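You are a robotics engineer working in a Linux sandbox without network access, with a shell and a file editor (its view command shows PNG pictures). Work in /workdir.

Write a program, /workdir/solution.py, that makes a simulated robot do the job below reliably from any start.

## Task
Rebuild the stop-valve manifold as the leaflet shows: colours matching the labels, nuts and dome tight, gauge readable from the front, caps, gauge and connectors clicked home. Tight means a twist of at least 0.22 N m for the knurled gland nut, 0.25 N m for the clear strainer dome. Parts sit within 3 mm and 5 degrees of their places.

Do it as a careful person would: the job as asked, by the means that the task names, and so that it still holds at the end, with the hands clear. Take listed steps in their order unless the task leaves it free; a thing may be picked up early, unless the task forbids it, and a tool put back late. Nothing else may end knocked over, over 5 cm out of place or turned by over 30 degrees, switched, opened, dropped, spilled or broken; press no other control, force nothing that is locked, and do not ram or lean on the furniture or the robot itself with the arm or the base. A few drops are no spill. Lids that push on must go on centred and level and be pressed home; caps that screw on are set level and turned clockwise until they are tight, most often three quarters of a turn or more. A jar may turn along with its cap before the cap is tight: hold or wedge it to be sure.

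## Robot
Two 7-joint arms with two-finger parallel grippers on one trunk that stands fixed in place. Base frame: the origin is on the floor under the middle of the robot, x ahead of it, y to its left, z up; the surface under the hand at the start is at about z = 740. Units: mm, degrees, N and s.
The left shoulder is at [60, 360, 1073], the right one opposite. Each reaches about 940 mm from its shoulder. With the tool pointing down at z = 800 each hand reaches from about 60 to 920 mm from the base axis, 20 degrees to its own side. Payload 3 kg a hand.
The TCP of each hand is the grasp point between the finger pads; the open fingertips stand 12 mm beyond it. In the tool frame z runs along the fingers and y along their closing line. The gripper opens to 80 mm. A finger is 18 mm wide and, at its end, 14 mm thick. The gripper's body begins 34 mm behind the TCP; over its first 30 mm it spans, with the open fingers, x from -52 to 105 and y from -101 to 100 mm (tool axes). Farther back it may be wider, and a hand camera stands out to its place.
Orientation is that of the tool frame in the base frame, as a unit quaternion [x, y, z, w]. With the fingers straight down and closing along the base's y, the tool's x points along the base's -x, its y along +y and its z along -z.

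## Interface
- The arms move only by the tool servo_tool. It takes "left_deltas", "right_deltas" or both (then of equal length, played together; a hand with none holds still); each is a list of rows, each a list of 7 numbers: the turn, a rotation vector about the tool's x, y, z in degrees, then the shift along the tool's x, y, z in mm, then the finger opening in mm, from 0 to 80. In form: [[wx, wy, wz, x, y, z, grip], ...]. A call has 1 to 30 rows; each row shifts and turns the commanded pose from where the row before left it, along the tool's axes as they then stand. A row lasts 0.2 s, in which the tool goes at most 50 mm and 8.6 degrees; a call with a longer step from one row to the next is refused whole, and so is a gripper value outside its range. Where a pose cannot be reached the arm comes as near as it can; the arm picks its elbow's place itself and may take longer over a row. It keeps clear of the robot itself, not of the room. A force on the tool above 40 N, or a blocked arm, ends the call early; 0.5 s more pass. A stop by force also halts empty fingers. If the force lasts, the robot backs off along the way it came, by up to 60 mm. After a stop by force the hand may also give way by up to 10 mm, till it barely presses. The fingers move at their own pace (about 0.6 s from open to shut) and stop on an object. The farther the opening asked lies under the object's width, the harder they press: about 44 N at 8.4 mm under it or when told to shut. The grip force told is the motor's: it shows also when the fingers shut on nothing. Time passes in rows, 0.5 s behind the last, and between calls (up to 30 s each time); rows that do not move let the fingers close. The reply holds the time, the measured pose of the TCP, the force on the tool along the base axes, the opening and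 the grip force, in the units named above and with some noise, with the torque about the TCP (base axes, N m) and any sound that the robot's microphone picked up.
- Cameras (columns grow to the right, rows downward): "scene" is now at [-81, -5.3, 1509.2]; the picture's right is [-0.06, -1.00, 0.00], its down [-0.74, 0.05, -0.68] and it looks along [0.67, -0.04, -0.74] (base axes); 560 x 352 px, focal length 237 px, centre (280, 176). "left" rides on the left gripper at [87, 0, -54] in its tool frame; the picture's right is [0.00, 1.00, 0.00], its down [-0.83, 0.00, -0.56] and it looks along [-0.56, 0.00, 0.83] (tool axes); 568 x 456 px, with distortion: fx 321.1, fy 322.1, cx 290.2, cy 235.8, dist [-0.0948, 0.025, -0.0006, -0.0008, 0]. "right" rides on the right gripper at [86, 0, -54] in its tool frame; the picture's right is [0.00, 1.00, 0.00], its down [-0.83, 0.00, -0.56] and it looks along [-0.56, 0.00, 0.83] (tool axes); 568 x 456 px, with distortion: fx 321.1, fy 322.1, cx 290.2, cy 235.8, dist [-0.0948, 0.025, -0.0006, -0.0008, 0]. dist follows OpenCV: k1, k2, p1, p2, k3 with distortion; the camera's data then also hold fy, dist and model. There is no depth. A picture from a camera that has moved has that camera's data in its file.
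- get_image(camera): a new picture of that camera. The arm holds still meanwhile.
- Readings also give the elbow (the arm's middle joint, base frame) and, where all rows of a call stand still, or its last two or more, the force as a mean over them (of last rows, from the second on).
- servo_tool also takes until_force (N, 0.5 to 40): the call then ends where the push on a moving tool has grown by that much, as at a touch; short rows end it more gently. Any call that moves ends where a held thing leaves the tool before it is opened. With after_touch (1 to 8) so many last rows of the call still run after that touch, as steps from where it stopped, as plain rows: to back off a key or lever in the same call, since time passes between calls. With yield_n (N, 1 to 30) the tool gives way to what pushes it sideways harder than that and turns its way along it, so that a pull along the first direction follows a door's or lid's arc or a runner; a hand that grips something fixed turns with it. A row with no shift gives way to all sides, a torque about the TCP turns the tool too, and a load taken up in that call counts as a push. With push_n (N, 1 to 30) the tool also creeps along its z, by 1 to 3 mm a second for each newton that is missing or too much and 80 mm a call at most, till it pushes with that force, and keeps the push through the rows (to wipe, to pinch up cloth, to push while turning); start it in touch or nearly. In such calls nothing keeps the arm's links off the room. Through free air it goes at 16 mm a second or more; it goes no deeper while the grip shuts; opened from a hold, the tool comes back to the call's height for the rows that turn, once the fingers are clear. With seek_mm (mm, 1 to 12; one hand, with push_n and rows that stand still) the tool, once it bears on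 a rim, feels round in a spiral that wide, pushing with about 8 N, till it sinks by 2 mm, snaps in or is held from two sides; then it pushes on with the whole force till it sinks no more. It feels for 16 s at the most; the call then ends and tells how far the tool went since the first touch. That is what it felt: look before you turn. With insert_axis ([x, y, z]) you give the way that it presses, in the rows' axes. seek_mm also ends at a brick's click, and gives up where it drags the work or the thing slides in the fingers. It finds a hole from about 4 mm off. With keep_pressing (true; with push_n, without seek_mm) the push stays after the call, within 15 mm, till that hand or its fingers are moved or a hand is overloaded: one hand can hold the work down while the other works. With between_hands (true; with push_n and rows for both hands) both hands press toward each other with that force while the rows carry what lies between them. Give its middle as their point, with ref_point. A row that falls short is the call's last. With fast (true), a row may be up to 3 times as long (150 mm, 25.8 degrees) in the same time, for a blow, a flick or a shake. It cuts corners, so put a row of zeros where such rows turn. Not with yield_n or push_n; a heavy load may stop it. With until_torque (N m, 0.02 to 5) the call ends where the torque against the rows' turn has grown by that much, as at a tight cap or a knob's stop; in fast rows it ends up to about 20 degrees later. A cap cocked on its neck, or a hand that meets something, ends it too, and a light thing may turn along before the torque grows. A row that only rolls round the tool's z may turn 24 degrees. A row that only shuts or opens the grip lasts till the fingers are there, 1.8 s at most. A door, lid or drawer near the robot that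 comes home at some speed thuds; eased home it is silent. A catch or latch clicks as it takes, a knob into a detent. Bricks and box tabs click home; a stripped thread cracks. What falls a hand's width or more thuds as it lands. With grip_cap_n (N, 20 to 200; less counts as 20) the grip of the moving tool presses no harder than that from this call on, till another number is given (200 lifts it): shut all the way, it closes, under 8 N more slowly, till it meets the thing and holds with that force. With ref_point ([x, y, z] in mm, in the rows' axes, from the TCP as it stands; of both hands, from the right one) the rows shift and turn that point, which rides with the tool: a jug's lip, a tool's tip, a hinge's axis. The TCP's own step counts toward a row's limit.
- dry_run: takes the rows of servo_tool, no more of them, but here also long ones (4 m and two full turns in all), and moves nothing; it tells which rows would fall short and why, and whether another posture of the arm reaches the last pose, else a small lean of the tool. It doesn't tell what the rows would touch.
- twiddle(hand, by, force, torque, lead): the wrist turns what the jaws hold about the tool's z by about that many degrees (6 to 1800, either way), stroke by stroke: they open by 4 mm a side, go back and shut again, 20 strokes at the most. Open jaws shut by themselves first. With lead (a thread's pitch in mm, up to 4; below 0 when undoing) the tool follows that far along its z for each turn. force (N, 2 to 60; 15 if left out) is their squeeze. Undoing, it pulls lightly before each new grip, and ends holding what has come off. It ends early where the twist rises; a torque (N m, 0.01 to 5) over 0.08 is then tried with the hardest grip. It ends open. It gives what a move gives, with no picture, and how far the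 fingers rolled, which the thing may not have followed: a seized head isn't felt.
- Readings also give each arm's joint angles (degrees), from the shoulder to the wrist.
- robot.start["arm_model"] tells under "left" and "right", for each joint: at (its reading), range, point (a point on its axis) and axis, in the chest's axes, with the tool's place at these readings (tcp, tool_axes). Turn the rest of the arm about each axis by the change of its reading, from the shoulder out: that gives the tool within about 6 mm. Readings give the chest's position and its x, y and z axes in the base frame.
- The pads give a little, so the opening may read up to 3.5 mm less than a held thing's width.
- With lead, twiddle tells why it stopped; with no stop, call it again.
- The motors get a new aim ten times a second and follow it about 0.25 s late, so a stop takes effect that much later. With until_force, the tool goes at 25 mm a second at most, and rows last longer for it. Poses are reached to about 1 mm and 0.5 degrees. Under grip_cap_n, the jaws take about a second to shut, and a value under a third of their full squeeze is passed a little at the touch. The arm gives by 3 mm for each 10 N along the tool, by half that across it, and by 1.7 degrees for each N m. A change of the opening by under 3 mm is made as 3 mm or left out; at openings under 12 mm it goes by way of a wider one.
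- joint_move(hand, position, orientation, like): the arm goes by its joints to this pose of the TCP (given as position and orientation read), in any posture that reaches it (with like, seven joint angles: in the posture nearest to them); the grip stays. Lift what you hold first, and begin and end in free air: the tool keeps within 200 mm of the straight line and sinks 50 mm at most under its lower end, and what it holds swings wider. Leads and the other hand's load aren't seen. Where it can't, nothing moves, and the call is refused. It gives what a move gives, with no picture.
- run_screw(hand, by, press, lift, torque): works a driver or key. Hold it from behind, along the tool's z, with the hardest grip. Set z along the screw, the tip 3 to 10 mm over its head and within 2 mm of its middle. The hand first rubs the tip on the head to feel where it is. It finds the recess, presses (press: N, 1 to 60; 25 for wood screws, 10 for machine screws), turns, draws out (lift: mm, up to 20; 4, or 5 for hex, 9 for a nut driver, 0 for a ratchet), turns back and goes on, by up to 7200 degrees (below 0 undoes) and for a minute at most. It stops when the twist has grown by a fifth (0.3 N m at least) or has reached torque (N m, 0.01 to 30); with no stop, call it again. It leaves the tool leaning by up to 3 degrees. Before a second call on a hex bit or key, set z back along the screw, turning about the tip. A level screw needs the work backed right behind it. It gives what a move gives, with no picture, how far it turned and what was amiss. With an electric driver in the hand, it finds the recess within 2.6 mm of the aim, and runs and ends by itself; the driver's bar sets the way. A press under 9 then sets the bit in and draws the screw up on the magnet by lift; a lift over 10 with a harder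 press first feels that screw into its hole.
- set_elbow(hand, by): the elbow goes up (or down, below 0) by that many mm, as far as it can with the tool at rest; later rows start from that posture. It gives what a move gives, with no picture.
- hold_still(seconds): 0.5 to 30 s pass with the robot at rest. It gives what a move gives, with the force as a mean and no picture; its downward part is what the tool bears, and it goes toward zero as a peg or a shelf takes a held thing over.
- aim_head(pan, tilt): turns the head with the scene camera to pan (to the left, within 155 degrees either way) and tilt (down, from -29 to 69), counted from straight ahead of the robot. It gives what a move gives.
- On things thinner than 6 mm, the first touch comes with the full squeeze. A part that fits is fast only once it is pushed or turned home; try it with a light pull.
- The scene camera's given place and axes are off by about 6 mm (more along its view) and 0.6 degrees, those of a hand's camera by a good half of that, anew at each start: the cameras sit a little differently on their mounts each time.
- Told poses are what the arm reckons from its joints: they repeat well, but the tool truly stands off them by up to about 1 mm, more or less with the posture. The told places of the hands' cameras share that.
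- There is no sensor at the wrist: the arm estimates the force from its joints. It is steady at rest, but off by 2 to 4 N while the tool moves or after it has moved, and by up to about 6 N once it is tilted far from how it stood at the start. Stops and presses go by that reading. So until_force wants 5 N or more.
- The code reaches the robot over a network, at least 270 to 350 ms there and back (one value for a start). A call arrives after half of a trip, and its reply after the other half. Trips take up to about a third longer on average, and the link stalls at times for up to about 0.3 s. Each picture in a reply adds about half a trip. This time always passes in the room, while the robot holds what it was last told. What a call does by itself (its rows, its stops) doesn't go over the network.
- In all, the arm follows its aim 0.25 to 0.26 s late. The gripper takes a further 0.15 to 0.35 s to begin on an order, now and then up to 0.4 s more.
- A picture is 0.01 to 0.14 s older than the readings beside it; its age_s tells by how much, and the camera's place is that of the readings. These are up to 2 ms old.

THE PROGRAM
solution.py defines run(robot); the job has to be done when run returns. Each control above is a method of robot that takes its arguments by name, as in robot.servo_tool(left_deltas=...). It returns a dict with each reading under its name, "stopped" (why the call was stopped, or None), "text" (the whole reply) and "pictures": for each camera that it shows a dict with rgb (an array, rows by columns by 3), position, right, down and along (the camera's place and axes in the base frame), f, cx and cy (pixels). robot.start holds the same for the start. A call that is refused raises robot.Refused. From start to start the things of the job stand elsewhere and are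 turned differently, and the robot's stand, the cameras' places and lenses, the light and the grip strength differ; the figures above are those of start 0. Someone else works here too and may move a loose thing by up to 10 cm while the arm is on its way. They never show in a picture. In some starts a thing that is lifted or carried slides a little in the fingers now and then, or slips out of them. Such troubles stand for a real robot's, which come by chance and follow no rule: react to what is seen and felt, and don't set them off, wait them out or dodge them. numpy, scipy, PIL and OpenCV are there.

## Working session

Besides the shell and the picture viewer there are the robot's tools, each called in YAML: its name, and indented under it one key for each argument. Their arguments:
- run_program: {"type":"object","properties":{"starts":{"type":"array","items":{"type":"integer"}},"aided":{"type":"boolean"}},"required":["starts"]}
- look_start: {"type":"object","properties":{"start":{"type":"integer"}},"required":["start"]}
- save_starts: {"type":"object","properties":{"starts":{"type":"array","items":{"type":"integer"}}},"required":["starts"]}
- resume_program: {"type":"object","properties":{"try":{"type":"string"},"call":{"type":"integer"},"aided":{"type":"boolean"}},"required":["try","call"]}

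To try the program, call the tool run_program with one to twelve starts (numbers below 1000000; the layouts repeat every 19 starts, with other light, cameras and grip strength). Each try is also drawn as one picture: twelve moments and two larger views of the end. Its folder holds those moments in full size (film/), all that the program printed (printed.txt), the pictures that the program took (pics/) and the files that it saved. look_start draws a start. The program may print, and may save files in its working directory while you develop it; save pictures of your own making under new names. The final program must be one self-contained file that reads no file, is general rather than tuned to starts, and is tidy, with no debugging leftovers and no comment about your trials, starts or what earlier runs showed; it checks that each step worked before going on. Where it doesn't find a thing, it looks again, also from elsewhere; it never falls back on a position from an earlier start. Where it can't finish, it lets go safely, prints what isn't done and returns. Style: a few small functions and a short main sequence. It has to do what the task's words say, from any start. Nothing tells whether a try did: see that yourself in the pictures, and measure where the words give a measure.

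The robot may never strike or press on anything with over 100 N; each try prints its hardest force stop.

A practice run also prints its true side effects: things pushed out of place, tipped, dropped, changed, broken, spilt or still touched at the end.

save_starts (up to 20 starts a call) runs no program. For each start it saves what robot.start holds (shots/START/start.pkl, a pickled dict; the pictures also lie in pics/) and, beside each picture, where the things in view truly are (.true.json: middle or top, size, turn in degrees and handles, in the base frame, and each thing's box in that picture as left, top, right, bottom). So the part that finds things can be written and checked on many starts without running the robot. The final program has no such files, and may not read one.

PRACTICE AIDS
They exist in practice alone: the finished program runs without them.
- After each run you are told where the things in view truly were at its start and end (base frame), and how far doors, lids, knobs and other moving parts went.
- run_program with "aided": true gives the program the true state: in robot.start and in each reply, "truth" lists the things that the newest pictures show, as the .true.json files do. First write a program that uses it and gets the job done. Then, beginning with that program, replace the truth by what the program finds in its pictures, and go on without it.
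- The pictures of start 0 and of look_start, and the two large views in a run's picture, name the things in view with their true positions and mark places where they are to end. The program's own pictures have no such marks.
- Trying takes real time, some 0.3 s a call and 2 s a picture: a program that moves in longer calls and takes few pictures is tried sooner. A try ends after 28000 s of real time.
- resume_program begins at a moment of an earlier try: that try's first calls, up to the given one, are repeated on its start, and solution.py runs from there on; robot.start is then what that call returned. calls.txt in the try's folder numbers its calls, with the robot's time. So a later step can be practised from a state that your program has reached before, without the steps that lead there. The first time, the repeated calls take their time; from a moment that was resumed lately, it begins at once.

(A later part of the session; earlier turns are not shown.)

```bash
cd /workdir; cat src/h_bench.py src/i_job.py
```

```text
# ---------------------------------------------------------------- what is known of the bench

class Bench:
    SEEN = 0.2  # the rating from which a thing counts as seen

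    def __init__(self, robot):
        self.arms = Arm(robot, "left"), Arm(robot, "right")
        self.loose, self.fitted, self.scenery = [], (), painted([])
        self.manifold, self.shifted = None, False
        self.first_views, self.first_parts = [], []

    def sweep(self, near=410, far=700):
        """Pictures of the whole bench from above, in two rows by each hand."""
        views = {}
        for arm in self.arms:
            arm.move(raised(arm.station, max(0, 1030 - arm.station[2])), within=8)
            arm.move(arm.rest, within=8)
        for arm in self.arms:
            arm.grip(80)
            views[arm] = []
            for x, y in [(near, y) for y in range(350, -1, -70)] + [(far, y) for y in range(0, 351, 70)]:
                arm.move(station_at((x, arm.side * y, 1030)), within=4)
                views[arm].append(arm.look())
            arm.move(arm.rest, within=8)
        return views

    def survey(self, by_arm):
        """Seats the cameras, then finds the manifold, its labels, the parts and the heights of all else."""
        for arm, views in by_arm.items():
            arm.mount, arm.white = calibrate(views), paper_white(views)
            for view in views:
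                view.white = arm.white
        focus = Focus(sum(by_arm.values(), []))
        self.find_manifold(focus)
        self.steps = leaflet(read_labels(focus.views, self.manifold))
        kinds = [kind for kind, _ in self.steps]
        for kind in dict.fromkeys(kinds):
            found = self.find(kind, focus, [standing(kind)], kinds.count(kind))
            self.loose += found + [Part(kind, self.manifold, lost=True) for _ in range(kinds.count(kind) - len(found))]
        self.chart(relief(focus.views), leaflets(focus.views, self.manifold.pos[0] + 145))
        self.first_views, self.first_parts = [view.without() for view in focus.views], [*map(replace, self.loose)]

    def chart(self, heights, boards):
        """Keeps the heights of what is neither manifold nor part, and where the table is bare."""
        self.bare = np.abs(heights - TABLE) < 6
        heights = filled(heights, heights > 0)
        heights[cv2.dilate(painted([self.manifold.apply(CASTING)]), disc(6)) + cv2.dilate(boards, disc(24)) > 0] = 0
        heights[(cv2.dilate(boards, np.ones((25, 71))) > 0) & (heights < TABLE + 45)] = 0
        for part in self.known():
            near = cv2.dilate(painted([part.points()]), disc(16)) > 0
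            heights[near] = np.minimum(heights[near], TABLE + 21 * part.sunk)
        self.scenery = np.maximum(heights * (heights > TABLE + 10), boards)

    def known(self):
        return [part for part in self.loose if not part.lost]

    def space(self, *without):
        clouds = [self.manifold.apply(points) for points in (CASTING, shell(PORTS + self.fitted, 1.4))]
        return Space(painted(clouds + [part.points() for part in self.known() if part not in without]), self.scenery)

    def clearings(self, part):
        """Three spots of bare table within both arms' reach, the roomiest first."""
        room = CELL * ndimage.distance_transform_edt(self.space(part).heights == 0)
        firm = ndimage.uniform_filter(self.bare.astype(float), 25) > 0.9
        spots = ground((380, 560, -140, 140), 20, TABLE).reshape(-1, 3)
        worth = np.minimum(room[cells_of(spots)], 100) * firm[cells_of(spots)] - norm(spots - part.middle, axis=1) / 30
        chosen = []
        for spot in spots[np.argsort(-worth)[:np.sum(worth > 0.5 * worth.max())]]:
            chosen += [spot] * all(norm(spot - other) >= 80 for other in chosen)
        return chosen[:3]

    def park(self, but=None):
        """Brings the arms to rest in a good posture; one may stay out if its posture is good."""
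        for arm in self.arms:
            if (arm is not but or arm.twisted) and norm(arm.station - arm.rest) > 10:
                arm.travel(arm.rest, self.space())
            if arm.twisted:
                arm.untwist()

    # ------------------------------------------------------------ the manifold

    def seat(self, kind, port):
        return self.manifold.outer(Pose(np.array([*port, kind.seat])))

    def rise(self, part, port):
        """How far a part sits above its seat; infinite if it is not on the port."""
        offset = self.seat(part.kind, port).local(part.pose.pos)
        reach, lean = (8, 45) if part.kind.wall else (5, 12)
        return offset[2] if norm(offset[:2]) < reach and part.pose.lean < lean else np.inf

    def mouth(self, port):
        """The height of what stands highest on a port."""
        return max(ring.top for ring in PORTS + self.fitted if (ring.x, ring.y) == port)

    def find_manifold(self, focus):
        body, ways = PORTS + self.fitted, freedoms((8, 8, 2), (0, 0, 3))
        poses = focus.proposals(body, [Pose(TABLE * UP, turn([0, 0, yaw])) for yaw in range(-24, 25, 3)], 3)
        pose, rating = max((settle(best_views(focus.views, pose.pos), body, pose, ways) for pose in poses),
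                           key=lambda pair: pair[1])
        if rating < 1.5 * self.SEEN:
            raise Trouble("the manifold was not found")
        self.manifold, self.shifted = pose, False

    def sight(self, port, views, cover=()):
        """Corrects the manifold's pose from near views of a port."""
        body = tuple(replace(ring, drawn=ring.drawn and np.hypot(ring.x - port[0], ring.y - port[1]) < 100)
                     for ring in PORTS + self.fitted) + hiding(cover)
        pose, rating = settle(views, body, self.manifold, freedoms((5, 5, 2 * (len(views) > 1)), (0, 0, 0.7)), 6.5)
        if rating < 0.7 * self.SEEN:
            self.shifted = True
            raise Trouble("the manifold is not where it was seen")
        self.manifold = pose

    def seen_on(self, kind, port, views):
        """The pose in which views show a part on its port, or None."""
        body, rises = seated(kind, port), np.arange(-3, 25, 0.5)
        self.sight(port, views, body)
        seat = self.seat(kind, port)
        ratings = rate(views, body + hiding(PORTS + self.fitted), self.manifold, rises[:, None] * UP)
        pose, rating = seat.shifted(rises[ratings.argmax()] * UP), ratings.max()
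        if kind.wall:
            pose, rating = max((pose, rating), cocked(views, seat), key=lambda pair: pair[1])
        return pose if rating > 1.4 * self.SEEN else None

    # ------------------------------------------------------------ finding parts

    def supported(self, part, space):
        """Whether a find rests on something and is not within a known thing."""
        points = part.points()
        heights, cells = points[:, 2], cells_of(points)
        buried = np.mean((heights < np.maximum(space.things[cells], TABLE) - 4)[heights < part.middle[2]])
        return buried < 0.4 and np.min(heights - np.maximum(space.heights[cells], TABLE)) < 12

    def foreign(self, part, rating):
        """Whether a find is something else: the survey showed it as well, with all parts of its kind elsewhere."""
        away = [not other.lost and norm(other.middle - part.middle) > 30
                for other in self.first_parts if other.kind == part.kind]
        views = best_views(self.first_views, part.middle)
        return bool(away) and all(away) and rate(views, part.visible, part.pose)[0] > rating / 2

    def find(self, kind, focus, groups, count):
        """Up to so many parts of a kind, the best seen first; each group of poses is tried by itself."""
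        found, space, square = [], self.space(), len(groups) == 1
        span = 20.5 if kind.tall and not square else 4.5
        floors = np.maximum(cv2.dilate(space.heights, disc(16)), TABLE + 7 * square)
        for poses in groups:
            for pose in focus.proposals(Part(kind, poses[0]).visible, poses, count + (7 if square else 3), floors):
                part = Part(kind, pose, square=square)
                part, rating = part.observed(best_views(focus.views, part.middle), span, (5, 3, 2, 1.5))
                if rating > self.SEEN and self.supported(part, space) and not self.foreign(part, rating):
                    found.append((rating, part))
        return [part for _, part in sorted(found, key=lambda pair: -pair[0])[:count]]

    def look_round(self, point):
        """Views of a point from several sides."""
        space, views = self.space(), []
        arm = max(self.arms, key=lambda arm: (len(arm.viewpoints(point, space)), arm.side * point[1]))
        for station in arm.viewpoints(point, space):
            self.park(arm)
            arm.travel(station, space)
            arm.grip(80)
            views.append(arm.look())
        return views

    def find_near(self, kind, port, point):
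        """The pose of a part that lies round a point or on its port there, or None."""
        views = self.look_round(np.r_[point[:2], TABLE + 15])
        if len(views) < 2:
            return None
        near_port = port and norm((self.seat(kind, port).pos - point)[:2]) < 60
        pose = near_port and self.seen_on(kind, port, views)
        area = np.repeat(np.round(point[:2]), 2) + (-160, 160, -160, 160)
        return pose or next((part.pose for part in self.find(kind, Focus(views, area), fallen(kind), 1)), None)

    def search(self, part, port):
        """Looks for a lost part round where it was last, then all over the bench."""
        part.searches += 1
        pose = self.find_near(part.kind, port, part.middle)
        if not pose:
            self.park()
            for guess in self.find(part.kind, Focus(sum(self.sweep().values(), [])), fallen(part.kind), 1):
                pose = self.find_near(part.kind, port, guess.middle) or guess.pose
        if pose:
            part.pose, part.lost, part.square = pose, False, False


# ---------------------------------------------------------------- handling a part

def approach(bench, part, grasp):
    """Comes down on a part, checking its place on the way."""
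    arm, space, views = grasp.arm, bench.space(), []
    bench.park(arm)
    part.lost = True
    arm.travel(raised(grasp.station(part), 110), space)
    arm.grip(grasp.opening)
    for rise in (110, 42, 0):
        if views:
            arm.move(raised(grasp.station(part), rise), 12 if rise else 4, until_force=9)
        views.append(arm.look())
        seen, _ = part.observed(views, 6.5 if rise > 100 else 1.5)
        if rate(views[-1:], seen.visible, seen.pose)[0] > bench.SEEN:
            part.pose = seen.pose
        elif rise and not bench.space(part).hides(part.middle, views[-1].pos):
            raise Trouble("it is not where it was seen")


def pick(bench, part, grasp):
    arm = grasp.arm
    approach(bench, part, grasp)
    arm.grip(0)
    if abs(arm.gap + 1.1 - grasp.width) > 2:
        raise Trouble("the fingers missed it")
    arm.load, arm.grasp, arm.held = part, grasp, grasp.held(part, arm.station)
    arm.clicked, part.searches = False, 0


def rake(bench, part, hook, end):
    """Draws the ring out of a corner, with the shut fingertips in its hole."""
    approach(bench, part, hook)
    start = hook.arm.station
    hook.arm.go(end.station(part), 4, until_force=10)
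    part.pose, part.lost = part.pose.shifted(0.85 * (hook.arm.station - start)[:3]), False
    hook.arm.withdraw()


def in_hand(kind, held, view):
    """The pose of a held part to the tool, corrected if the view shows that it has slid or turned."""
    pose, slides = view.tool.outer(held), np.arange(-12, 3.1, 0.5)[:, None] * UP
    x, y, z = view.tool.rot.T
    ways = np.array([np.r_[3 * x, 0, 0, 0], np.r_[3 * z, 0, 0, 0], np.r_[0, 0, 0, 4 * y]])
    slide = slides[rate([view], kind.body, pose, slides).argmax()]
    slid = refine([view], kind.body, pose.shifted(slide), ways, (5, 3, 2))
    before, after = (rate([view], kind.body, pose)[0] for pose in (pose, slid))
    if after > max(Bench.SEEN, 1.25 * before):
        pose = slid
    elif before < Bench.SEEN / 2:
        raise Trouble("it sits askew in the fingers")
    if kind == WHEEL:
        pose = Pose(pose.pos, refine([view], kind.body, pose, freedoms((2, 2, 0), (0, 0, 10)), (3, 2, 1.5)).rot)
    return view.tool.inner(read_dial([view], pose) if kind == GAUGE else pose)


def set_down(bench, arm):
    """Puts the held part on a clearing, upright if the wrist can do that."""
    part, space = arm.load, bench.space()
    _, station = cheapest(restings(arm.grasp, part.kind, arm.held, bench.clearings(part), space))
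    if station is None:
        raise Trouble("there is no room to put it down")
    arm.travel(raised(station, 20), space)
    arm.go(raised(station, -2.5), 1.5, until_force=6)
    arm.withdraw()
    if part.pose.lean < 4:
        part.pose, part.lost, part.square = Pose(np.r_[part.pose.pos[:2], TABLE], part.pose.plumbed().rot), False, True


def facing(bench, arm, foot, yaw):
    """The station, at about a yaw, that stands the held part on a point, turned as it belongs on the manifold."""
    period = arm.load.kind.period
    spin = heading(tool_at(holding(arm.held, foot, yaw)).outer(arm.held).rot[:, 0]) - heading(bench.manifold.rot[:, 0])
    return holding(arm.held, foot, yaw - (wrap(spin, period) if period else 0))


def line_up(bench, arm, port):
    """Brings the held part just over its port by sight. Returns the station that would seat it."""
    kind, space = arm.load.kind, bench.space()
    clear = bench.mouth(port) - kind.seat
    _, yaw = seating(arm.grasp, kind, arm.held, bench.seat(kind, port), space)
    if yaw is None:
        raise Trouble("the hand cannot bring it to its port")
    station = holding(arm.held, bench.seat(kind, port).pos, yaw)
    arm.travel(raised(station, clear + 70), space)
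    views = [arm.look()]
    arm.move(raised(station, clear + 28), 20, until_force=12)
    views.append(arm.look())
    if not kind.wall:
        arm.held = in_hand(kind, arm.held, views[-1])
    bench.sight(port, [view.without(view.tool.outer(arm.held).apply(shell(kind.body, 6))) for view in views])
    station = facing(bench, arm, bench.seat(kind, port).pos, yaw)
    for rise in (14, 5):
        arm.move(raised(station, clear + rise), 6)
    return station


def insert(bench, arm, port):
    """Lowers the held part into its port, feeling for the hole where it meets the rim."""
    kind = arm.load.kind
    for _ in range(2):
        station = line_up(bench, arm, port)
        arm.sink(station, 6)
        for feel in ({}, {"seek_mm": 4}, {"seek_mm": 4}):
            if arm.station[2] - station[2] > kind.travel + 2.5:
                arm.servo([arm.STILL] * 8, push_n=10, insert_axis=(-arm.tool.rot[2]).tolist(), **feel)
        if arm.station[2] - station[2] < kind.travel + 3.5 or arm.clicked or arm.resists():
            return
    raise Trouble("it does not go into its port")


def press(bench, arm, port):
    """Presses the held part down its port, the gauge with its dial set right. Returns whether it clicked."""
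    if not arm.clicked and arm.load.kind == GAUGE:
        arm.held = in_hand(GAUGE, arm.held, arm.look())
        arm.go(facing(bench, arm, arm.tool.outer(arm.held).pos, arm.station[3]), until_force=20)
    if not arm.clicked:
        arm.sink(raised(arm.station, bench.seat(arm.load.kind, port).pos[2] - arm.load.pose.pos[2]), 28)
    return arm.clicked


def screw(bench, arm, port):
    """Turns the held nut or dome on, stroke by stroke. Returns whether it came tight."""
    kind = arm.load.kind
    height, width = kind.grips[0]
    point = bench.seat(kind, port).pos + (height + 4.5) * UP
    start = station_at(point, arm.middle_yaw(point) + 120)
    turned = stops = 0
    while turned < 1700:
        arm.grip(width + 10)
        arm.roll(start[3])
        arm.move(start, 5, within=1.5, until_force=12)
        arm.grip(0)
        if abs(arm.gap + 1.1 - width) > 2.5:
            raise Trouble("the fingers do not hold it")
        stops = stops + 1 if arm.roll(start[3] - 240, lead=2, until_torque=0.3 if turned > 1000 else 0.4) else 0
        turned += start[3] - arm.station[3]
        if stops >= (2 if turned > 1000 else 4):
            return True
    return False


def coax(bench, part, port):
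    """Pushes down the ring that sticks on its neck; if it hangs on the rim, presses it level and slides it off."""
    space, seat = bench.space(part), bench.seat(SEAL, port)
    hung = part.pose.lean > 13 or bench.rise(part, port) > 13
    opening, top = 27 if hung else 2 * SEAL.wall, seat.pos + (SEAL.travel + SEAL.height + 12) * UP
    offset = (seat.pos - part.middle) * (1, 1, 0)
    way = unit(offset - 30 * part.pose.rot[:, 2] * (1, 1, 0))
    options = [(arm, station_at(top, yaw)) for arm in bench.arms for yaw in arm.yaws(top, heading(way) + 90, 20)]
    _, (arm, station) = cheapest((arm.strain(station, opening, space) + 20 * abs(tool_at(station).rot[:, 0] @ way),
                                  (arm, station)) for arm, station in options)
    bench.park(arm)
    part.lost = True
    arm.travel(raised(station, 30), space)
    arm.grip(opening)
    arm.sink(raised(station, -SEAL.travel), 8 if hung else 12)
    if hung:
        slide = [np.r_[0, 0, 0, 0.4 * way @ arm.tool.rot]] * int(min(norm(offset) + 3, 10) / 0.4)
        arm.servo([arm.STILL] * 5 + slide, push_n=8)
    arm.withdraw()
    inspect(bench, arm, part, port)


def inspect(bench, arm, part, port):
    """Looks where a part that was let go on its port has come to rest."""
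    pose = bench.seen_on(part.kind, port, [arm.look()])
    if pose:
        part.pose, part.lost = pose, False


def secure(bench, arm, port, caught):
    """Drives home the held part that sits on its port, and lets go. Returns whether it is home."""
    part, kind = arm.load, arm.load.kind
    if kind.clicks or kind.screws:
        home = screw(bench, arm, port) if kind.screws else press(bench, arm, port) or caught
        arm.withdraw()
        return home
    arm.withdraw()
    inspect(bench, arm, part, port)
    return False


# ---------------------------------------------------------------- the job

def free_hands(bench):
    """Puts down what a hand still holds after a trouble."""
    for arm in bench.arms:
        if arm.load:
            set_down(bench, arm)
        arm.release()


def take_stock(bench, kind, port):
    """Looks again for the manifold if it has moved, and for lost parts; more often for those of the kind wanted."""
    if bench.shifted:
        bench.park()
        bench.find_manifold(Focus(sum(bench.sweep().values(), [])))
    for part in bench.loose:
        if part.lost and part.searches < (3 if part.kind == kind else 1):
            bench.search(part, port if part.kind == kind else None)


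def carry_out(bench, move, port):
    """Takes a part to a clearing or to its port. Returns whether it is home."""
    arm, on_port = move.grasp.arm, bench.rise(move.part, port) < 25
    pick(bench, move.part, move.grasp)
    if on_port and arm.resists():
        return secure(bench, arm, port, caught=True)
    if not move.direct:
        set_down(bench, arm)
        return False
    insert(bench, arm, port)
    return secure(bench, arm, port, caught=False)


def advance(bench, kind, port):
    """Makes one move toward filling a port. Returns the part once it is home."""
    parts = [part for part in bench.loose if part.kind == kind]
    known = [part for part in parts if not part.lost]
    placed = [part for part in known if bench.rise(part, port) < 25]
    if placed and bench.rise(placed[0], port) < 3 and not (kind.clicks or kind.screws):
        return placed[0]
    if placed and kind.wall:
        return coax(bench, placed[0], port)
    move = plan(bench, placed or known, port)
    cornered = kind.wall and known and not placed and known[0].level and move.awkward and move.part in (None, known[0])
    hooks = cornered and raking(bench, known[0])
    if hooks:
        return rake(bench, known[0], *hooks)
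    if move.part:
        return move.part if carry_out(bench, move, port) else None
    for part in parts:
        part.lost = True
    raise (Trouble if any(part.searches < 3 for part in parts) else Stuck)("none is seen where a hand can take it")


def fit(bench, kind, port):
    """Does one step of the leaflet, recovering from troubles; returns whether its part is home."""
    for _ in range(14):
        try:
            free_hands(bench)
            take_stock(bench, kind, port)
            part = advance(bench, kind, port)
        except Trouble as trouble:
            print(f"{kind.name}: {trouble}")
            if isinstance(trouble, Stuck):
                break
            for arm in bench.arms:
                arm.shunned = np.vstack([arm.shunned, arm.goal])
            continue
        if part:
            bench.loose.remove(part)
            bench.fitted += seated(kind, port)
            return True
    return False


def get_bearings(bench):
    """Surveys the bench, from other places too if need be; returns whether the manifold was found."""
    for rows in ((410, 700), (470, 650)):
        try:
            bench.survey(bench.sweep(*rows))
            return True
        except Trouble as trouble:
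            print(trouble)
    return False


def stand_clear(bench):
    for _ in range(3):
        try:
            free_hands(bench)
            return bench.park()
        except Trouble as trouble:
            print(trouble)


def run(robot):
    bench = Bench(robot)
    if not get_bearings(bench):
        print("Not done: the whole job")
        return
    unfinished = set()
    for kind, port in bench.steps:
        if port in unfinished or not fit(bench, kind, port):
            unfinished.add(port)
            print(f"Not done: {kind.name}")
    stand_clear(bench)
```

```bash
cd /workdir; python3 build.py; cp sol.py solution.py; python3 -m py_compile solution.py && wc solution.py; cat chk.py fin.py | head -80; cat harness.py hooks.py drops.py
```

```text
 1655  9810 79888 solution.py
import sys,glob,pickle,re,numpy as np
for f in sorted(sum((glob.glob('/workdir/runs/%s'%a) for a in sys.argv[1:]),[])):
    try: log=open(f+'/log.txt').read().split('\n')
    except Exception: print(f,'no log'); continue
    print('==',f.split('/')[-1],'stages',sum('STAGE' in l for l in log))
    for l in log:
        if any(w in l for w in ('PRINT','SEARCH','FOUND','COAXED','RAKED','SLID','thud','Traceback','above 40','PULL','crack','Error')) and 'calls' not in l and not('SLID' in l and abs(float(re.search(r'spin (\S+)',l).group(1)))<3 and '[0. 0. 0.]' in l.replace('-0.','0.').replace('  ',' ').replace('[ ','[')):
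            print('  ',re.sub(' +',' ',l)[:170])
import sys,glob,pickle,numpy as np,re
for f in sorted(sum((glob.glob('/workdir/runs/%s'%a) for a in sys.argv[1:]),[])):
    try: L=pickle.load(open(f+'/views.pkl','rb'))
    except Exception: continue
    T={}
    for v in L['views']:
        for t in v['truth']:
            for w in ('gauge','dome','brass manifold'):
                if w in t['name']: T[w]=(t['centre'],t['yaw'],t['tilt'])
    log=open(f+'/log.txt').read()
    st=[re.findall(r'stroke (\S+) .*?(STOP)?$',b,re.M) for b in log.split('PLAN ')]
    print(f.split('/')[-1],T,'snaps',len(re.findall('heard.*snap',log)),'turns',[round(sum(float(a) for a,_ in s)) for s in st if s])


# ======== development harness
import pickle as _pk, time as _time, traceback as _tb
np.set_printoptions(precision=1, suppress=True, linewidth=200)
_LOG = open('log.txt', 'w'); _VIEWS = []; _S = dict(tag='', truth=[], calls=0, clock=0)
def _log(*a): print('[%d]' % _S['calls'], *a, file=_LOG, flush=True)
def _ang(p): return np.array([np.degrees(np.arcsin(p.rot[0, 2])), np.degrees(np.arcsin(p.rot[1, 2]))])
class _Robot:
    def __init__(self, robot): self._r = robot; self.start = robot.start; self.Refused = robot.Refused
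    def __getattr__(self, name):
        def f(**k):
            r = getattr(self._r, name)(**k); _S['calls'] += 1; _S['clock'] = r.get('clock', _S['clock'])
            if r.get('truth'): _S['truth'] = r['truth']
            extra = [l for l in r['text'].split('\n') if any(w in l for w in ('heard', 'stopped', 'rolled', 'first touch', 'seek', 'felt'))]
            if extra and name != 'dry_run':
                h = k.get('hand') or ('left' if 'left_deltas' in k else 'right')
                _log('   ', name, {a: b for a, b in k.items() if 'deltas' not in a and a != 'insert_axis'}, np.array(r[h + '_position']), 'F', np.array(r[h + '_force']), 'gap', r[h + '_finger_gap'], ' | '.join(extra).replace('the force on the tool changed by as much as was asked', 'TOUCH').replace("; the commanded pose now lies on the row's line, as far along as the tool got", '')[:260])
            return r
        return f
def _wrap(name, after=None, before=None, owner=None):
    owner = owner or globals(); get = (lambda: owner[name]) if isinstance(owner, dict) else (lambda: getattr(owner, name)); f = get()
    def g(*a, **k):
        pre = before(*a, **k) if before else None
        r = f(*a, **k)
        if after: after(r, pre, *a, **k)
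        return r
    if isinstance(owner, dict): owner[name] = g
    else: setattr(owner, name, g)
def _look(v, pre, arm):
    _VIEWS.append(dict(tag=_S['tag'], call=_S['calls'], hand=arm.hand, tool=(v.tool.pos, v.tool.rot), gap=v.gap, mount=arm.mount, white=arm.white, truth=_S['truth'], pic={k: x for k, x in v.picture.items() if k != 'rgb'}))
    v.number = len(_VIEWS) - 1
_EV = []
def _ev(what, views, **k): _EV.append(dict(what=what, views=[getattr(v, 'number', -1) for v in views], **k))
def _truth(part):
    c = [t for t in _S['truth'] if part.kind.name.split()[-1] in t['name']]
    if not c: return ''
    t = min(c, key=lambda t: norm(t['centre'][:2] - part.middle[:2])); return 'err %s' % (part.middle - t['centre'])
exec(open('/workdir/hooks.py').read())
_run = run
def run(robot):
    t = _time.time()
    try: _run(_Robot(robot))
    except Exception: _log(_tb.format_exc()); print(_tb.format_exc()[-500:])
    _pk.dump(dict(views=_VIEWS, events=_EV), open('views.pkl', 'wb')); print('calls', _S['calls'], 'clock', _S['clock'], 'real', round(_time.time() - t))
def _p(r, pre, bench, parts, port):
    if not r.part: return _log('PLAN none', len(parts))
    part, g, direct = r.part, r.grasp, r.direct; kind = part.kind; _S['tag'] = kind.name
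    _log('PLAN', kind.name, port, part.pose.pos, 'lean %.0f' % part.pose.lean, g.arm.hand, 'yaw %.0f tilt %.0f%s h %.0f c%.0f' % (g.yaw, g.tilt, ' BANK' * bool(g.bank), g.height, r.cost), '' if direct else 'STAGE', 't=%.0f cpu %.0fs J3 %s' % (_S['clock'], _time.process_time() - pre, [round(a.joints[2]) for a in bench.arms]))
_wrap('plan', _p, lambda *a: _time.process_time())
def _o(r, pre, part, views, *a, **k):
    if _S['tag'] and a:
        s = r[0]
        _log('  seen #%d' % views[-1].number, s.pose.pos, 'lean %.0f spin %.0f' % (s.pose.lean, heading(s.pose.rot[:, 0])), 'rate %.2f last %.2f' % (r[1], rate(views[-1:], s.visible, s.pose)[0]), _truth(s))
        _ev('observe', views, kind=s.kind.name, pose=(s.pose.pos, s.pose.rot))
    elif _S.get('searching'): _S['cands'].append((r[1], r[0]))
_wrap('observed', _o, owner=Part)
_wrap('pick', lambda r, pre, b, part, g: _log('  held', g.arm.held.pos, _ang(g.arm.held), 'gap', g.arm.gap))
def _ih(r, pre, kind, held, view):
    _log('  inhand #%d' % view.number, 'r %.2f' % rate([view], kind.body, view.tool.outer(held))[0], '' if norm(r.pos - held.pos) + norm(r.rot - held.rot) < 1e-4 else 'SLID %s %s spin %.0f r %.2f' % (r.apply(kind.middle) - held.apply(kind.middle), _ang(r) - _ang(held), heading((held.rot.T @ r.rot)[:, 0]), rate([view], kind.body, view.tool.outer(r))[0]))
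    _ev('inhand', [view], kind=kind.name, pose=(held.pos, held.rot))
_wrap('in_hand', _ih)
_wrap('settle', lambda r, *a, **k: _S.update(rating=r[1]))
def _sp(r, pre, bench, port, views, cover=()):
    m = bench.manifold
    _log('  port', m.apply((*port, 0)), 'moved', m.apply((*port, 0)) - pre.apply((*port, 0)), 'yaw %.2f rate %.2f' % (heading(m.rot[:, 0]), _S['rating']))
_wrap('sight', _sp, lambda b, *a: b.manifold, owner=Bench)
_wrap('sink', lambda r, pre, arm, st, f: _log('  sink', f, 'short %.1f' % (arm.station[2] - st[2]), 'side', (arm.station - st)[:2], 'yaw %.0f tilt %.1f' % tuple(arm.station[3:5])), owner=Arm)
_wrap('look', _look, owner=Arm)
def _in(r, pre, bench, kind, port, views):
    rises = np.arange(-3, 25, 0.5); x = rate(views, seated(kind, port) + hiding(PORTS + bench.fitted), bench.manifold, rises[:, None] * UP)
    seat = bench.seat(kind, port); extra = ''
    if kind == GAUGE: extra = 'dial %.1f' % wrap(heading(read_dial(views, seat).rot[:, 0]) - heading(seat.rot[:, 0]))
    _log('  INSPECT #%d' % (len(_VIEWS) - 1), kind.name, 'rise %.1f rate %.2f' % (rises[x.argmax()], x.max()), 'clicked', [a.clicked for a in bench.arms], _truth(Part(kind, seat)), extra)
    _ev('inspect', views, kind=kind.name, port=port, fitted=[tuple(vars(g).values()) for g in bench.fitted], pose=(bench.manifold.pos, bench.manifold.rot))
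_wrap('seen_on', _in, owner=Bench)
def _sb(bench, part, port): _log('SEARCH', part.kind.name, part.middle); _S.update(tag='', searching=True, cands=[])
def _sa(r, pre, bench, part, port):
    _S['searching'] = False
    _log('FOUND' if not part.lost else 'NOT FOUND', part.middle, 'lean %.0f' % part.pose.lean, _truth(part), '#%d' % (len(_VIEWS) - 1))
    _log('   truth', [(t['centre'], t['tilt']) for t in _S['truth'] if part.kind.name.split()[-1] in t['name']])
_wrap('search', _sa, _sb, owner=Bench)
def _f(r, pre, bench, kind, focus, groups, count):
    if _S.get('searching'):
        _log('   cands', *['%.2f %s L%.0f;' % (x, p.middle.round(), p.pose.lean) for x, p in sorted(_S['cands'], key=lambda c: -c[0])[:5]]); _S['cands'] = []
        _ev('find', focus.views, kind=kind.name, area=focus.area); _pk.dump(dict(loose=[(p.kind.name, p.pose.pos, p.pose.rot, p.lost) for p in bench.loose], fitted=[tuple(vars(g).values()) for g in bench.fitted], manifold=(bench.manifold.pos, bench.manifold.rot), scenery=bench.scenery.astype(np.float16)), open('find%d.pkl' % len(_VIEWS), 'wb'))
_wrap('find', _f, owner=Bench)
_wrap('survey', lambda r, pre, b, v: _log('SURVEY', len(b.known()), b.manifold.pos), owner=Bench)
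_wrap('set_down', lambda r, pre, b, arm: _log('  SET DOWN', pre.middle, 'lean %.0f' % pre.pose.lean, 'lost', pre.lost, arm.station), lambda b, arm: arm.load)
def _r(r, pre, arm, yaw, lead=0.0, **k):
    if lead: _log('  stroke %.0f' % (pre - arm.station[3]), arm.station[:3], 'STOP' if r else '')
_wrap('roll', _r, lambda arm, *a, **k: arm.station[3], owner=Arm)
_wrap('rake', lambda r, pre, b, part, h, e: _log('  RAKED', part.middle, h.yaw, h.tilt, e.short))
_wrap('resists', lambda r, pre, arm: _log('  PULL', r), owner=Arm)
_wrap('untwist', lambda r, pre, arm: _log('  untwist', pre, arm.joints), lambda arm: arm.joints, owner=Arm)
_print = print
def print(*a, **k):
    _print(*a, **k)
    if 'file' not in k: _print('[%d] PRINT' % _S['calls'], *a, file=_LOG, flush=True)

def _dump(bench, kind, port):
    if not _S.get('scenery'): _S['scenery'] = 1; _pk.dump((bench.scenery.astype(np.float16), np.packbits(bench.bare)), open('scenery.pkl', 'wb'))
    _S.setdefault('states', {})[_S['calls']] = dict(loose=[(p.kind.name, p.pose.pos, p.pose.rot, p.lost, p.square, p.searches) for p in bench.loose], fitted=[tuple(vars(g).values()) for g in bench.fitted], manifold=(bench.manifold.pos, bench.manifold.rot), shifted=bench.shifted, steps=[(k.name, p) for k, p in bench.steps], step=bench.steps.index((kind, port)), arms=[dict(mount=a.mount, white=a.white, opening=a.opening, shunned=a.shunned, goal=a.goal, station=a.station) for a in bench.arms])
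    _pk.dump(_S['states'], open('states.pkl', 'wb'))
_wrap('take_stock', None, _dump)
_wrap('coax', lambda r, pre, b, part, port: _log('  COAXED', pre, part.middle, 'lean %.0f' % part.pose.lean, part.lost), lambda b, part, port: (part.middle, round(part.pose.lean)))

# ---- practice only: let go of some parts on the way, to exercise the recovery
import os as _os
_RNG = np.random.default_rng(int.from_bytes(_os.urandom(4), 'little')); _DROP = dict(left=None, seen=set())
_P = dict(cartridge=.3, nut=.2, handwheel=.2, cap=.3, ring=.4, strainer=.6, dome=.6, gauge=.6, connector=.35)
_travel0, _servo0 = Arm.travel, Arm.servo
def _travel(arm, goal, space):
    _DROP['left'] = None
    if arm.load and id(arm.load) not in _DROP['seen']:
        _DROP['seen'].add(id(arm.load))
        if _RNG.random() < _P[arm.load.kind.name.split()[-1]]:
            _DROP['left'] = 2 + int(_RNG.random() * (4 + 0.8 * norm((goal - arm.station)[:2]) / 25))
    try: return _travel0(arm, goal, space)
    finally: _DROP['left'] = None
def _servo(arm, rows, **options):
    k = _DROP['left']
    if k is None or not arm.load or k >= len(rows):
        if k is not None: _DROP['left'] -= len(rows)
        return _servo0(arm, rows, **options)
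    _DROP['left'] = None; wide = min(80, arm.gap + 8)
    arm.call('servo_tool', **{arm.hand + '_deltas': [[*map(float, r), wide if i >= k - 2 else 0] for i, r in enumerate(rows[:k + 2])] + [[0] * 6 + [wide]] * 2})
    _log('PRINT LET GO', arm.load.kind.name)
    return _servo0(arm, [arm.STILL])
Arm.travel, Arm.servo = _travel, _servo
```

run_program:
  starts: [300,301,302]

```text
start 300: the program ran to its end; ended at 1225 s after 612 calls; force stops 0; side effects: none; picture: runs/061_start300/film.png
truly, at the start (base frame, mm): red valve cartridge middle [503.0, -97.0, 767.0], turned 144.0 degrees; black handwheel middle [420.0, -161.0, 746.0], turned -40.0 degrees; blue valve cartridge middle [857.0, 61.0, 767.0], turned 157.0 degrees; black handwheel middle [463.0, -313.0, 746.0], turned 12.0 degrees; green valve cartridge middle [557.0, 42.0, 767.0], turned 104.0 degrees; black handwheel middle [598.0, -278.0, 746.0], turned 83.0 degrees; orange sealing ring middle [770.0, -334.0, 744.0], turned -89.0 degrees; gauze strainer middle [424.0, 38.0, 768.0], turned -133.0 degrees; knurled gland nut middle [592.0, 190.0, 747.0], turned -90.0 degrees; red index cap middle [545.0, -42.0, 747.0], turned -93.0 degrees; white hose connector middle [798.0, -52.0, 771.0], turned -90.0 degrees; knurled gland nut middle [553.0, 119.0, 747.0], turned -68.0 degrees; blue index cap middle [567.0, -188.0, 747.0], turned -87.0 degrees; white hose connector middle [798.0, -102.0, 771.0], turned -90.0 degrees; knurled gland nut middle [702.0, 190.0, 747.0], turned 63.0 degrees; green index cap middle [499.0, -53.0, 747.0], turned -103.0 degrees
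truly, at the end (base frame, mm): red valve cartridge middle [700.0, -61.0, 813.0], turned 160.0 degrees; black handwheel middle [700.0, -62.0, 826.0], turned 1.0 degrees; blue valve cartridge middle [701.0, -128.0, 813.0], turned 162.0 degrees; black handwheel middle [701.0, -128.0, 826.0], turned 44.0 degrees; black handwheel middle [701.0, -194.0, 826.0], turned 90.0 degrees; orange sealing ring middle [699.0, 68.0, 790.0], turned -91.0 degrees; gauze strainer middle [699.0, 68.0, 814.0], turned -117.0 degrees; knurled gland nut middle [700.0, -128.0, 803.0], turned -142.0 degrees; white hose connector middle [643.0, -128.0, 789.0], turned -75.0 degrees; knurled gland nut middle [700.0, -62.0, 803.0], turned -85.0 degrees; blue index cap middle [701.0, -128.0, 839.0], turned -90.0 degrees; white hose connector middle [642.0, -62.0, 789.0], turned -30.0 degrees; knurled gland nut middle [701.0, -194.0, 803.0], turned 26.0 degrees; green index cap middle [701.0, -194.0, 839.0], turned -103.0 degrees; white hose connector middle [643.0, -194.0, 789.0], turned -90.0 degrees; clear strainer dome middle [699.0, 68.0, 821.0], turned -105.0 degrees

start 301: the program ran to its end; ended at 1098 s after 556 calls; force stops 0; side effects: none; picture: runs/061_start301/film.png
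truly, at the start (base frame, mm): red valve cartridge middle [573.0, -109.0, 767.0], turned 95.0 degrees; black handwheel middle [484.0, -103.0, 746.0], turned 156.0 degrees; blue valve cartridge middle [549.0, 344.0, 767.0], turned -104.0 degrees; black handwheel middle [709.0, -96.0, 746.0], turned -159.0 degrees; green valve cartridge middle [802.0, 6.0, 767.0], turned -175.0 degrees; black handwheel middle [460.0, 107.0, 746.0], turned 102.0 degrees; orange sealing ring middle [424.0, 26.0, 744.0], turned -5.0 degrees; gauze strainer middle [422.0, 322.0, 768.0], turned 115.0 degrees; knurled gland nut middle [486.0, 315.0, 747.0], turned -86.0 degrees; red index cap middle [489.0, 160.0, 747.0], turned -96.0 degrees; white hose connector middle [748.0, 148.0, 771.0], turned -90.0 degrees; knurled gland nut middle [578.0, 401.0, 747.0], turned -92.0 degrees; blue index cap middle [522.0, 23.0, 747.0], turned -87.0 degrees; white hose connector middle [748.0, 98.0, 771.0], turned -90.0 degrees; knurled gland nut middle [677.0, 352.0, 747.0], turned -98.0 degrees; green index cap middle [520.0, 111.0, 747.0], turned 82.0 degrees
truly, at the end (base frame, mm): black handwheel middle [648.0, 139.0, 826.0], turned -180.0 degrees; black handwheel middle [649.0, 7.0, 826.0], turned -179.0 degrees; black handwheel middle [649.0, 73.0, 826.0], turned 135.0 degrees; gauze strainer middle [649.0, 269.0, 814.0], turned 88.0 degrees; knurled gland nut middle [649.0, 139.0, 803.0], turned -64.0 degrees; white hose connector middle [591.0, 139.0, 789.0], turned -119.0 degrees; knurled gland nut middle [649.0, 73.0, 803.0], turned 161.0 degrees; blue index cap middle [649.0, 73.0, 839.0], turned -56.0 degrees; white hose connector middle [591.0, 73.0, 789.0], turned -60.0 degrees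; knurled gland nut middle [649.0, 7.0, 803.0], turned -19.0 degrees; green index cap middle [649.0, 7.0, 839.0], turned 70.0 degrees; white hose connector middle [592.0, 6.0, 789.0], turned 60.0 degrees; clear strainer dome middle [649.0, 269.0, 821.0], turned -88.0 degrees; pressure gauge middle [649.0, 202.0, 793.0], turned -91.0 degrees; chives seedling middle [505.0, 507.0, 797.0], turned -90.0 degrees; basil seedling middle [505.0, 577.0, 790.0], turned -90.0 degrees

start 302: the program ran to its end; ended at 1317 s after 615 calls; force stops 0; side effects: none; picture: runs/061_start302/film.png
truly, at the start (base frame, mm): red valve cartridge middle [746.0, 200.0, 767.0], turned 103.0 degrees; black handwheel middle [497.0, -192.0, 746.0], turned -54.0 degrees; blue valve cartridge middle [895.0, 178.0, 767.0], turned 161.0 degrees; black handwheel middle [527.0, -313.0, 746.0], turned 29.0 degrees; green valve cartridge middle [805.0, 115.0, 767.0], turned 11.0 degrees; black handwheel middle [771.0, -340.0, 746.0], turned -133.0 degrees; orange sealing ring middle [650.0, -302.0, 744.0], turned 121.0 degrees; gauze strainer middle [353.0, 54.0, 768.0], turned 85.0 degrees; knurled gland nut middle [523.0, 167.0, 747.0], turned 104.0 degrees; red index cap middle [501.0, -49.0, 747.0], turned -111.0 degrees; white hose connector middle [743.0, -68.0, 771.0], turned -92.0 degrees; knurled gland nut middle [605.0, 163.0, 747.0], turned -87.0 degrees; blue index cap middle [451.0, -60.0, 747.0], turned -67.0 degrees; white hose connector middle [741.0, -118.0, 771.0], turned -92.0 degrees; knurled gland nut middle [686.0, 154.0, 747.0], turned -178.0 degrees; green index cap middle [502.0, 14.0, 747.0], turned -92.0 degrees
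truly, at the end (base frame, mm): black handwheel middle [650.0, -61.0, 826.0], turned -45.0 degrees; blue valve cartridge middle [651.0, -127.0, 813.0], turned 5.0 degrees; black handwheel middle [650.0, -127.0, 826.0], turned 90.0 degrees; green valve cartridge middle [651.0, -193.0, 813.0], turned -17.0 degrees; black handwheel middle [650.0, -193.0, 826.0], turned 1.0 degrees; orange sealing ring middle [650.0, 68.0, 790.0], turned 106.0 degrees; gauze strainer middle [651.0, 69.0, 814.0], turned 56.0 degrees; knurled gland nut middle [651.0, -61.0, 803.0], turned 77.0 degrees; red index cap middle [651.0, -61.0, 839.0], turned -111.0 degrees; white hose connector middle [593.0, -127.0, 789.0], turned 117.0 degrees; knurled gland nut middle [651.0, -127.0, 803.0], turned -106.0 degrees; blue index cap middle [651.0, -127.0, 839.0], turned -52.0 degrees; white hose connector middle [593.0, -61.0, 789.0], turned 57.0 degrees; knurled gland nut middle [651.0, -193.0, 803.0], turned -127.0 degrees; green index cap middle [651.0, -193.0, 839.0], turned -92.0 degrees; white hose connector middle [593.0, -193.0, 789.0], turned 162.0 degrees
```

View /workdir/runs/061_start301/film.png

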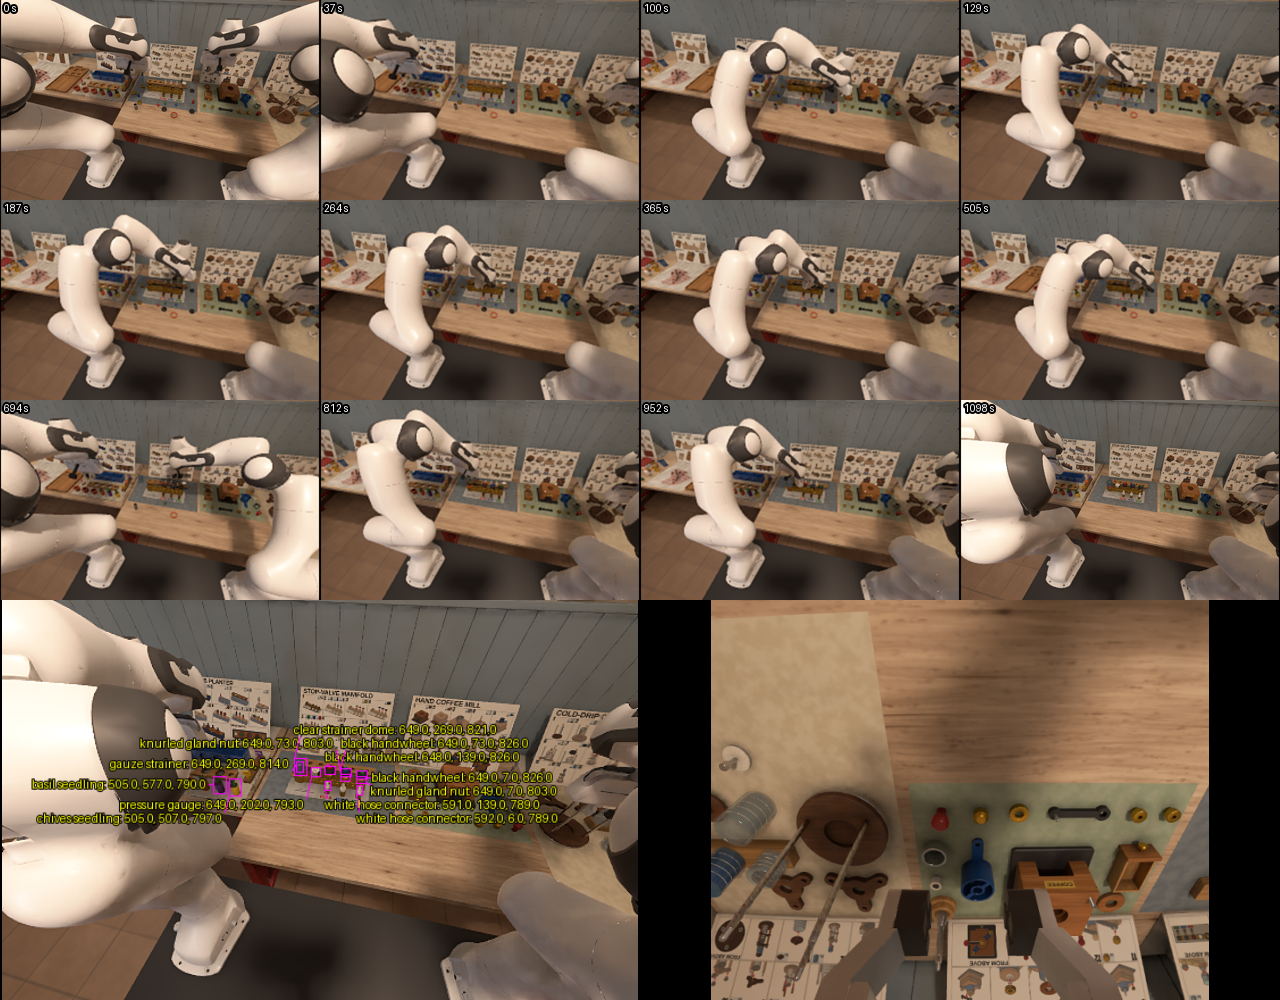

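```bash
cd /workdir; for s in 300 301 302; do echo == $s; cat runs/061_start$s/printed.txt; ls runs/061_start$s runs/061_start$s/film; done; tail -5 runs/061_start301/calls.txt; cat data.py t56.py t58.py lg.sh
```

```text
== 300
runs/061_start300:
calls.txt
film
film.png
pics
printed.txt
solution.py

runs/061_start300/film:
00_0s.png
01_35s.png
02_96s.png
03_140s.png
04_202s.png
05_282s.png
06_441s.png
07_606s.png
08_795s.png
09_930s.png
10_1087s.png
11_1225s.png
== 301
runs/061_start301:
calls.txt
film
film.png
pics
printed.txt
solution.py

runs/061_start301/film:
00_0s.png
01_37s.png
02_100s.png
03_129s.png
04_187s.png
05_264s.png
06_365s.png
07_505s.png
08_694s.png
09_812s.png
10_952s.png
11_1098s.png
== 302
runs/061_start302:
calls.txt
film
film.png
pics
printed.txt
solution.py

runs/061_start302/film:
00_0s.png
01_37s.png
02_101s.png
03_152s.png
04_218s.png
05_304s.png
06_469s.png
07_646s.png
08_842s.png
09_985s.png
10_1151s.png
11_1317s.png
552 1084.7 s servo_tool
553 1088.8 s servo_tool
554 1090.0 s servo_tool
555 1091.7 s servo_tool
556 1097.4 s servo_tool
import glob,pickle,json,re,numpy as np,cv2
def folder(s): return [d for d in glob.glob('/workdir/runs/01[012]_start*') if d.endswith('start%d'%s)][0]
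def survey(s):
    d=folder(s); S=pickle.load(open(d+'/survey.pkl','rb'))
    fs=[f for f in sorted(glob.glob(d+'/pics/*.png')) if not f.split('/')[-1].startswith('000') and 'scene' not in f]
    assert len(fs)==len(S['log'])
    T={}
    for f,l in zip(fs,S['log']):
        l['pic']['rgb']=cv2.imread(f)[:,:,::-1].copy(); l['file']=f
        for t in l['truth']: T[(t['name'],tuple(t['centre']))]=t
    for t in S['scene_truth']: T[(t['name'],tuple(t['centre']))]=t
    return S['log'],list(T.values()),S['model']
def views(s,n=12):
    from sol import View,paper_white,Pose
    log,T,m=survey(s); M=pickle.load(open('/workdir/mounts2.pkl','rb'))
    V={h:[View(l['pic'],Pose(l['pos'],l['rot']),l['gap'],M[s,h],None) for l in log if l['hand']==h][:n] for h in('left','right')}
    for h in V:
        w=paper_white(V[h][:12])
        for v in V[h]: v.white=w
    return V,T
def draw(v,body,pose,size=200,half=None,tag=''):
    import sol
    pts,px,n=sol.edge_pixels(v,body,pose); c=(px.min(0)+px.max(0))/2; r=half or int(np.ptp(px,axis=0).max()/2*1.25+4)
    k=size/(2*r); A=np.array([[-k,0,size/2+k*c[0]],[0,-k,size/2+k*c[1]]])
    im=cv2.warpAffine((255*(v.rgb[:,:,::-1]/255)**.75).astype(np.uint8),A,(size,size),flags=cv2.INTER_CUBIC)
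    ok=sol.sample(v.mask,px)>.99
    for p,o in zip(px@A[:,:2].T+A[:,2],ok): cv2.circle(im,(int(p[0]*8),int(p[1]*8)),6,(0,255,0) if o else (255,0,255),-1,cv2.LINE_AA,3)
    cv2.putText(im,tag,(2,11),0,.38,(0,255,255))
    return im
def sheet(ims,cols,name='/workdir/pics/m1.png'):
    ims=list(ims)
    while len(ims)%cols: ims.append(ims[0]*0)
    cv2.imwrite(name,np.vstack([np.hstack(ims[i:i+cols]) for i in range(0,len(ims),cols)]))
def body_of(n):
    import sol
    c=n.split()[0]
    return sol.cartridge_body(c) if 'cartridge' in n else sol.cap_body(c) if 'cap' in n else sol.NUT if 'nut' in n else sol.WHEEL if 'wheel' in n else sol.SEAL if 'ring' in n else sol.CONNECTOR if 'conn' in n else sol.STRAINER if 'gauze' in n else sol.DOME if 'dome' in n else sol.GAUGE
def run13():
    from sol import View,Pose
    L=pickle.load(open('/workdir/runs/013_start11/log.pkl','rb')); M=pickle.load(open('/workdir/mounts2.pkl','rb'))
    fs=[f for f in sorted(glob.glob('/workdir/runs/013_start11/pics/*.png')) if not f.split('/')[-1].startswith('000')]
    V,T=views(11); out=[]
    for l,f in zip(L,fs):
        l['pic']['rgb']=cv2.imread(f)[:,:,::-1].copy()
        out.append(View(l['pic'],Pose(l['pos'],l['rot']),l['gap'],M[11,l['hand']],V[l['hand']][0].white))
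    return out,L
def logged(folder):
    import sol
    L=pickle.load(open('/workdir/runs/'+folder+'/views.pkl','rb'))
    fs=[f for f in sorted(glob.glob('/workdir/runs/'+folder+'/pics/*.png'),key=lambda f:int(f.split('/')[-1].split('_')[0])) if not f.split('/')[-1].startswith('000')]
    assert len(fs)==len(L['views']),(len(fs),len(L['views']))
    last={l['hand']:l for l in L['views']}
    def get(i):
        l=L['views'][i]; pic=dict(l['pic'],rgb=cv2.imread(fs[i])[:,:,::-1].copy())
        v=sol.View(pic,sol.Pose(*l['tool']),l['gap'],last[l['hand']]['mount'],last[l['hand']]['white']); v.truth=l['truth']; v.number=i
        return v
    return L,get
def kind_named(name):
    import sol
    return {k.name:k for k,_ in sol.leaflet(('red','blue','green'))}[name]
def true_pose(truths,kind,near):
    import sol
    c=[t for t in truths if kind.name.split()[-1] in t['name'] and not('dome' in t['name'] and kind.name=='strainer') and 'thumb' not in t['name']]
    if not c: return None
    t=min(c,key=lambda t:np.linalg.norm(t['centre'][:2]-near[:2]))
    if np.linalg.norm(t['centre'][:2]-near[:2])>8: return None
    return sol.Pose(np.array([*t['centre'][:2],t['foot_top_z'][0]],float)),t
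from data import *; from sol import *
import sol,time
def bench_at(folder,name):
    D=pickle.load(open('runs/%s/%s'%(folder,name),'rb')); b=Bench.__new__(Bench)
    b.loose=[Part(kind_named(n),Pose(p,q),l) for n,p,q,l in D['loose']]; b.fitted=tuple(Ring(*x) for x in D['fitted']); b.manifold=Pose(*D['manifold']); b.scenery=D['scenery'].astype(np.float32); return b
if __name__=='__main__':
  L,get=logged('056_start9'); b=bench_at('056_start9','find163.pkl'); b.SEEN=0.05
  for e in [e for e in L['events'] if e['what']=='find' and e['kind']=='dome'][1::2]:
    vs=[get(i) for i in e['views']]; t=time.time()
    for p in b.find(DOME,Focus(vs),fallen(DOME),4): print('%.2f'%rate(best_views(vs,p.middle),p.visible,p.pose)[0],p.middle.round(),round(p.pose.lean),round(heading(p.pose.rot[:,2])))
    print(time.time()-t)
from t56 import *
L,get=logged('056_start9'); b=bench_at('056_start9','find163.pkl'); b.SEEN=0.1
S=pickle.load(open('runs/056_start9/states.pkl','rb')); b.first_parts=[Part(kind_named(n),Pose(p,q),l) for n,p,q,l,_,_ in S[min(S)]['loose']]; b.first_views=[get(i) for i in range(24)]
for e in [e for e in L['events'] if e['what']=='find' and e['kind']=='dome'][1::2]:
    vs=[get(i) for i in e['views']]; t=time.time()
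    for p in b.find(DOME,Focus(vs),fallen(DOME),4): print('%.2f'%rate(best_views(vs,p.middle),p.visible,p.pose)[0],p.middle.round(),round(p.pose.lean),round(heading(p.pose.rot[:,2])))
    print(time.time()-t)
#!/bin/bash
# lg.sh folder from to : compact log
sed -n "/$2/,/${3:-zzzz}/p" /workdir/runs/$1/log.txt | grep -v "stroke [0-9]* \[.*\] $\|until_torque\|TOUCH$" | sed -e 's/  */ /g' -e 's/; the commanded.*//' -e 's/it sank and bears.*/OK/' -e 's/stopped in row [0-9]* ([a-z]* hand)//' -e 's/the [a-z]* tool went since the first touch/went/' -e "s/servo_tool //" -e 's/clicked //' | cut -c1-${W:-175}
```

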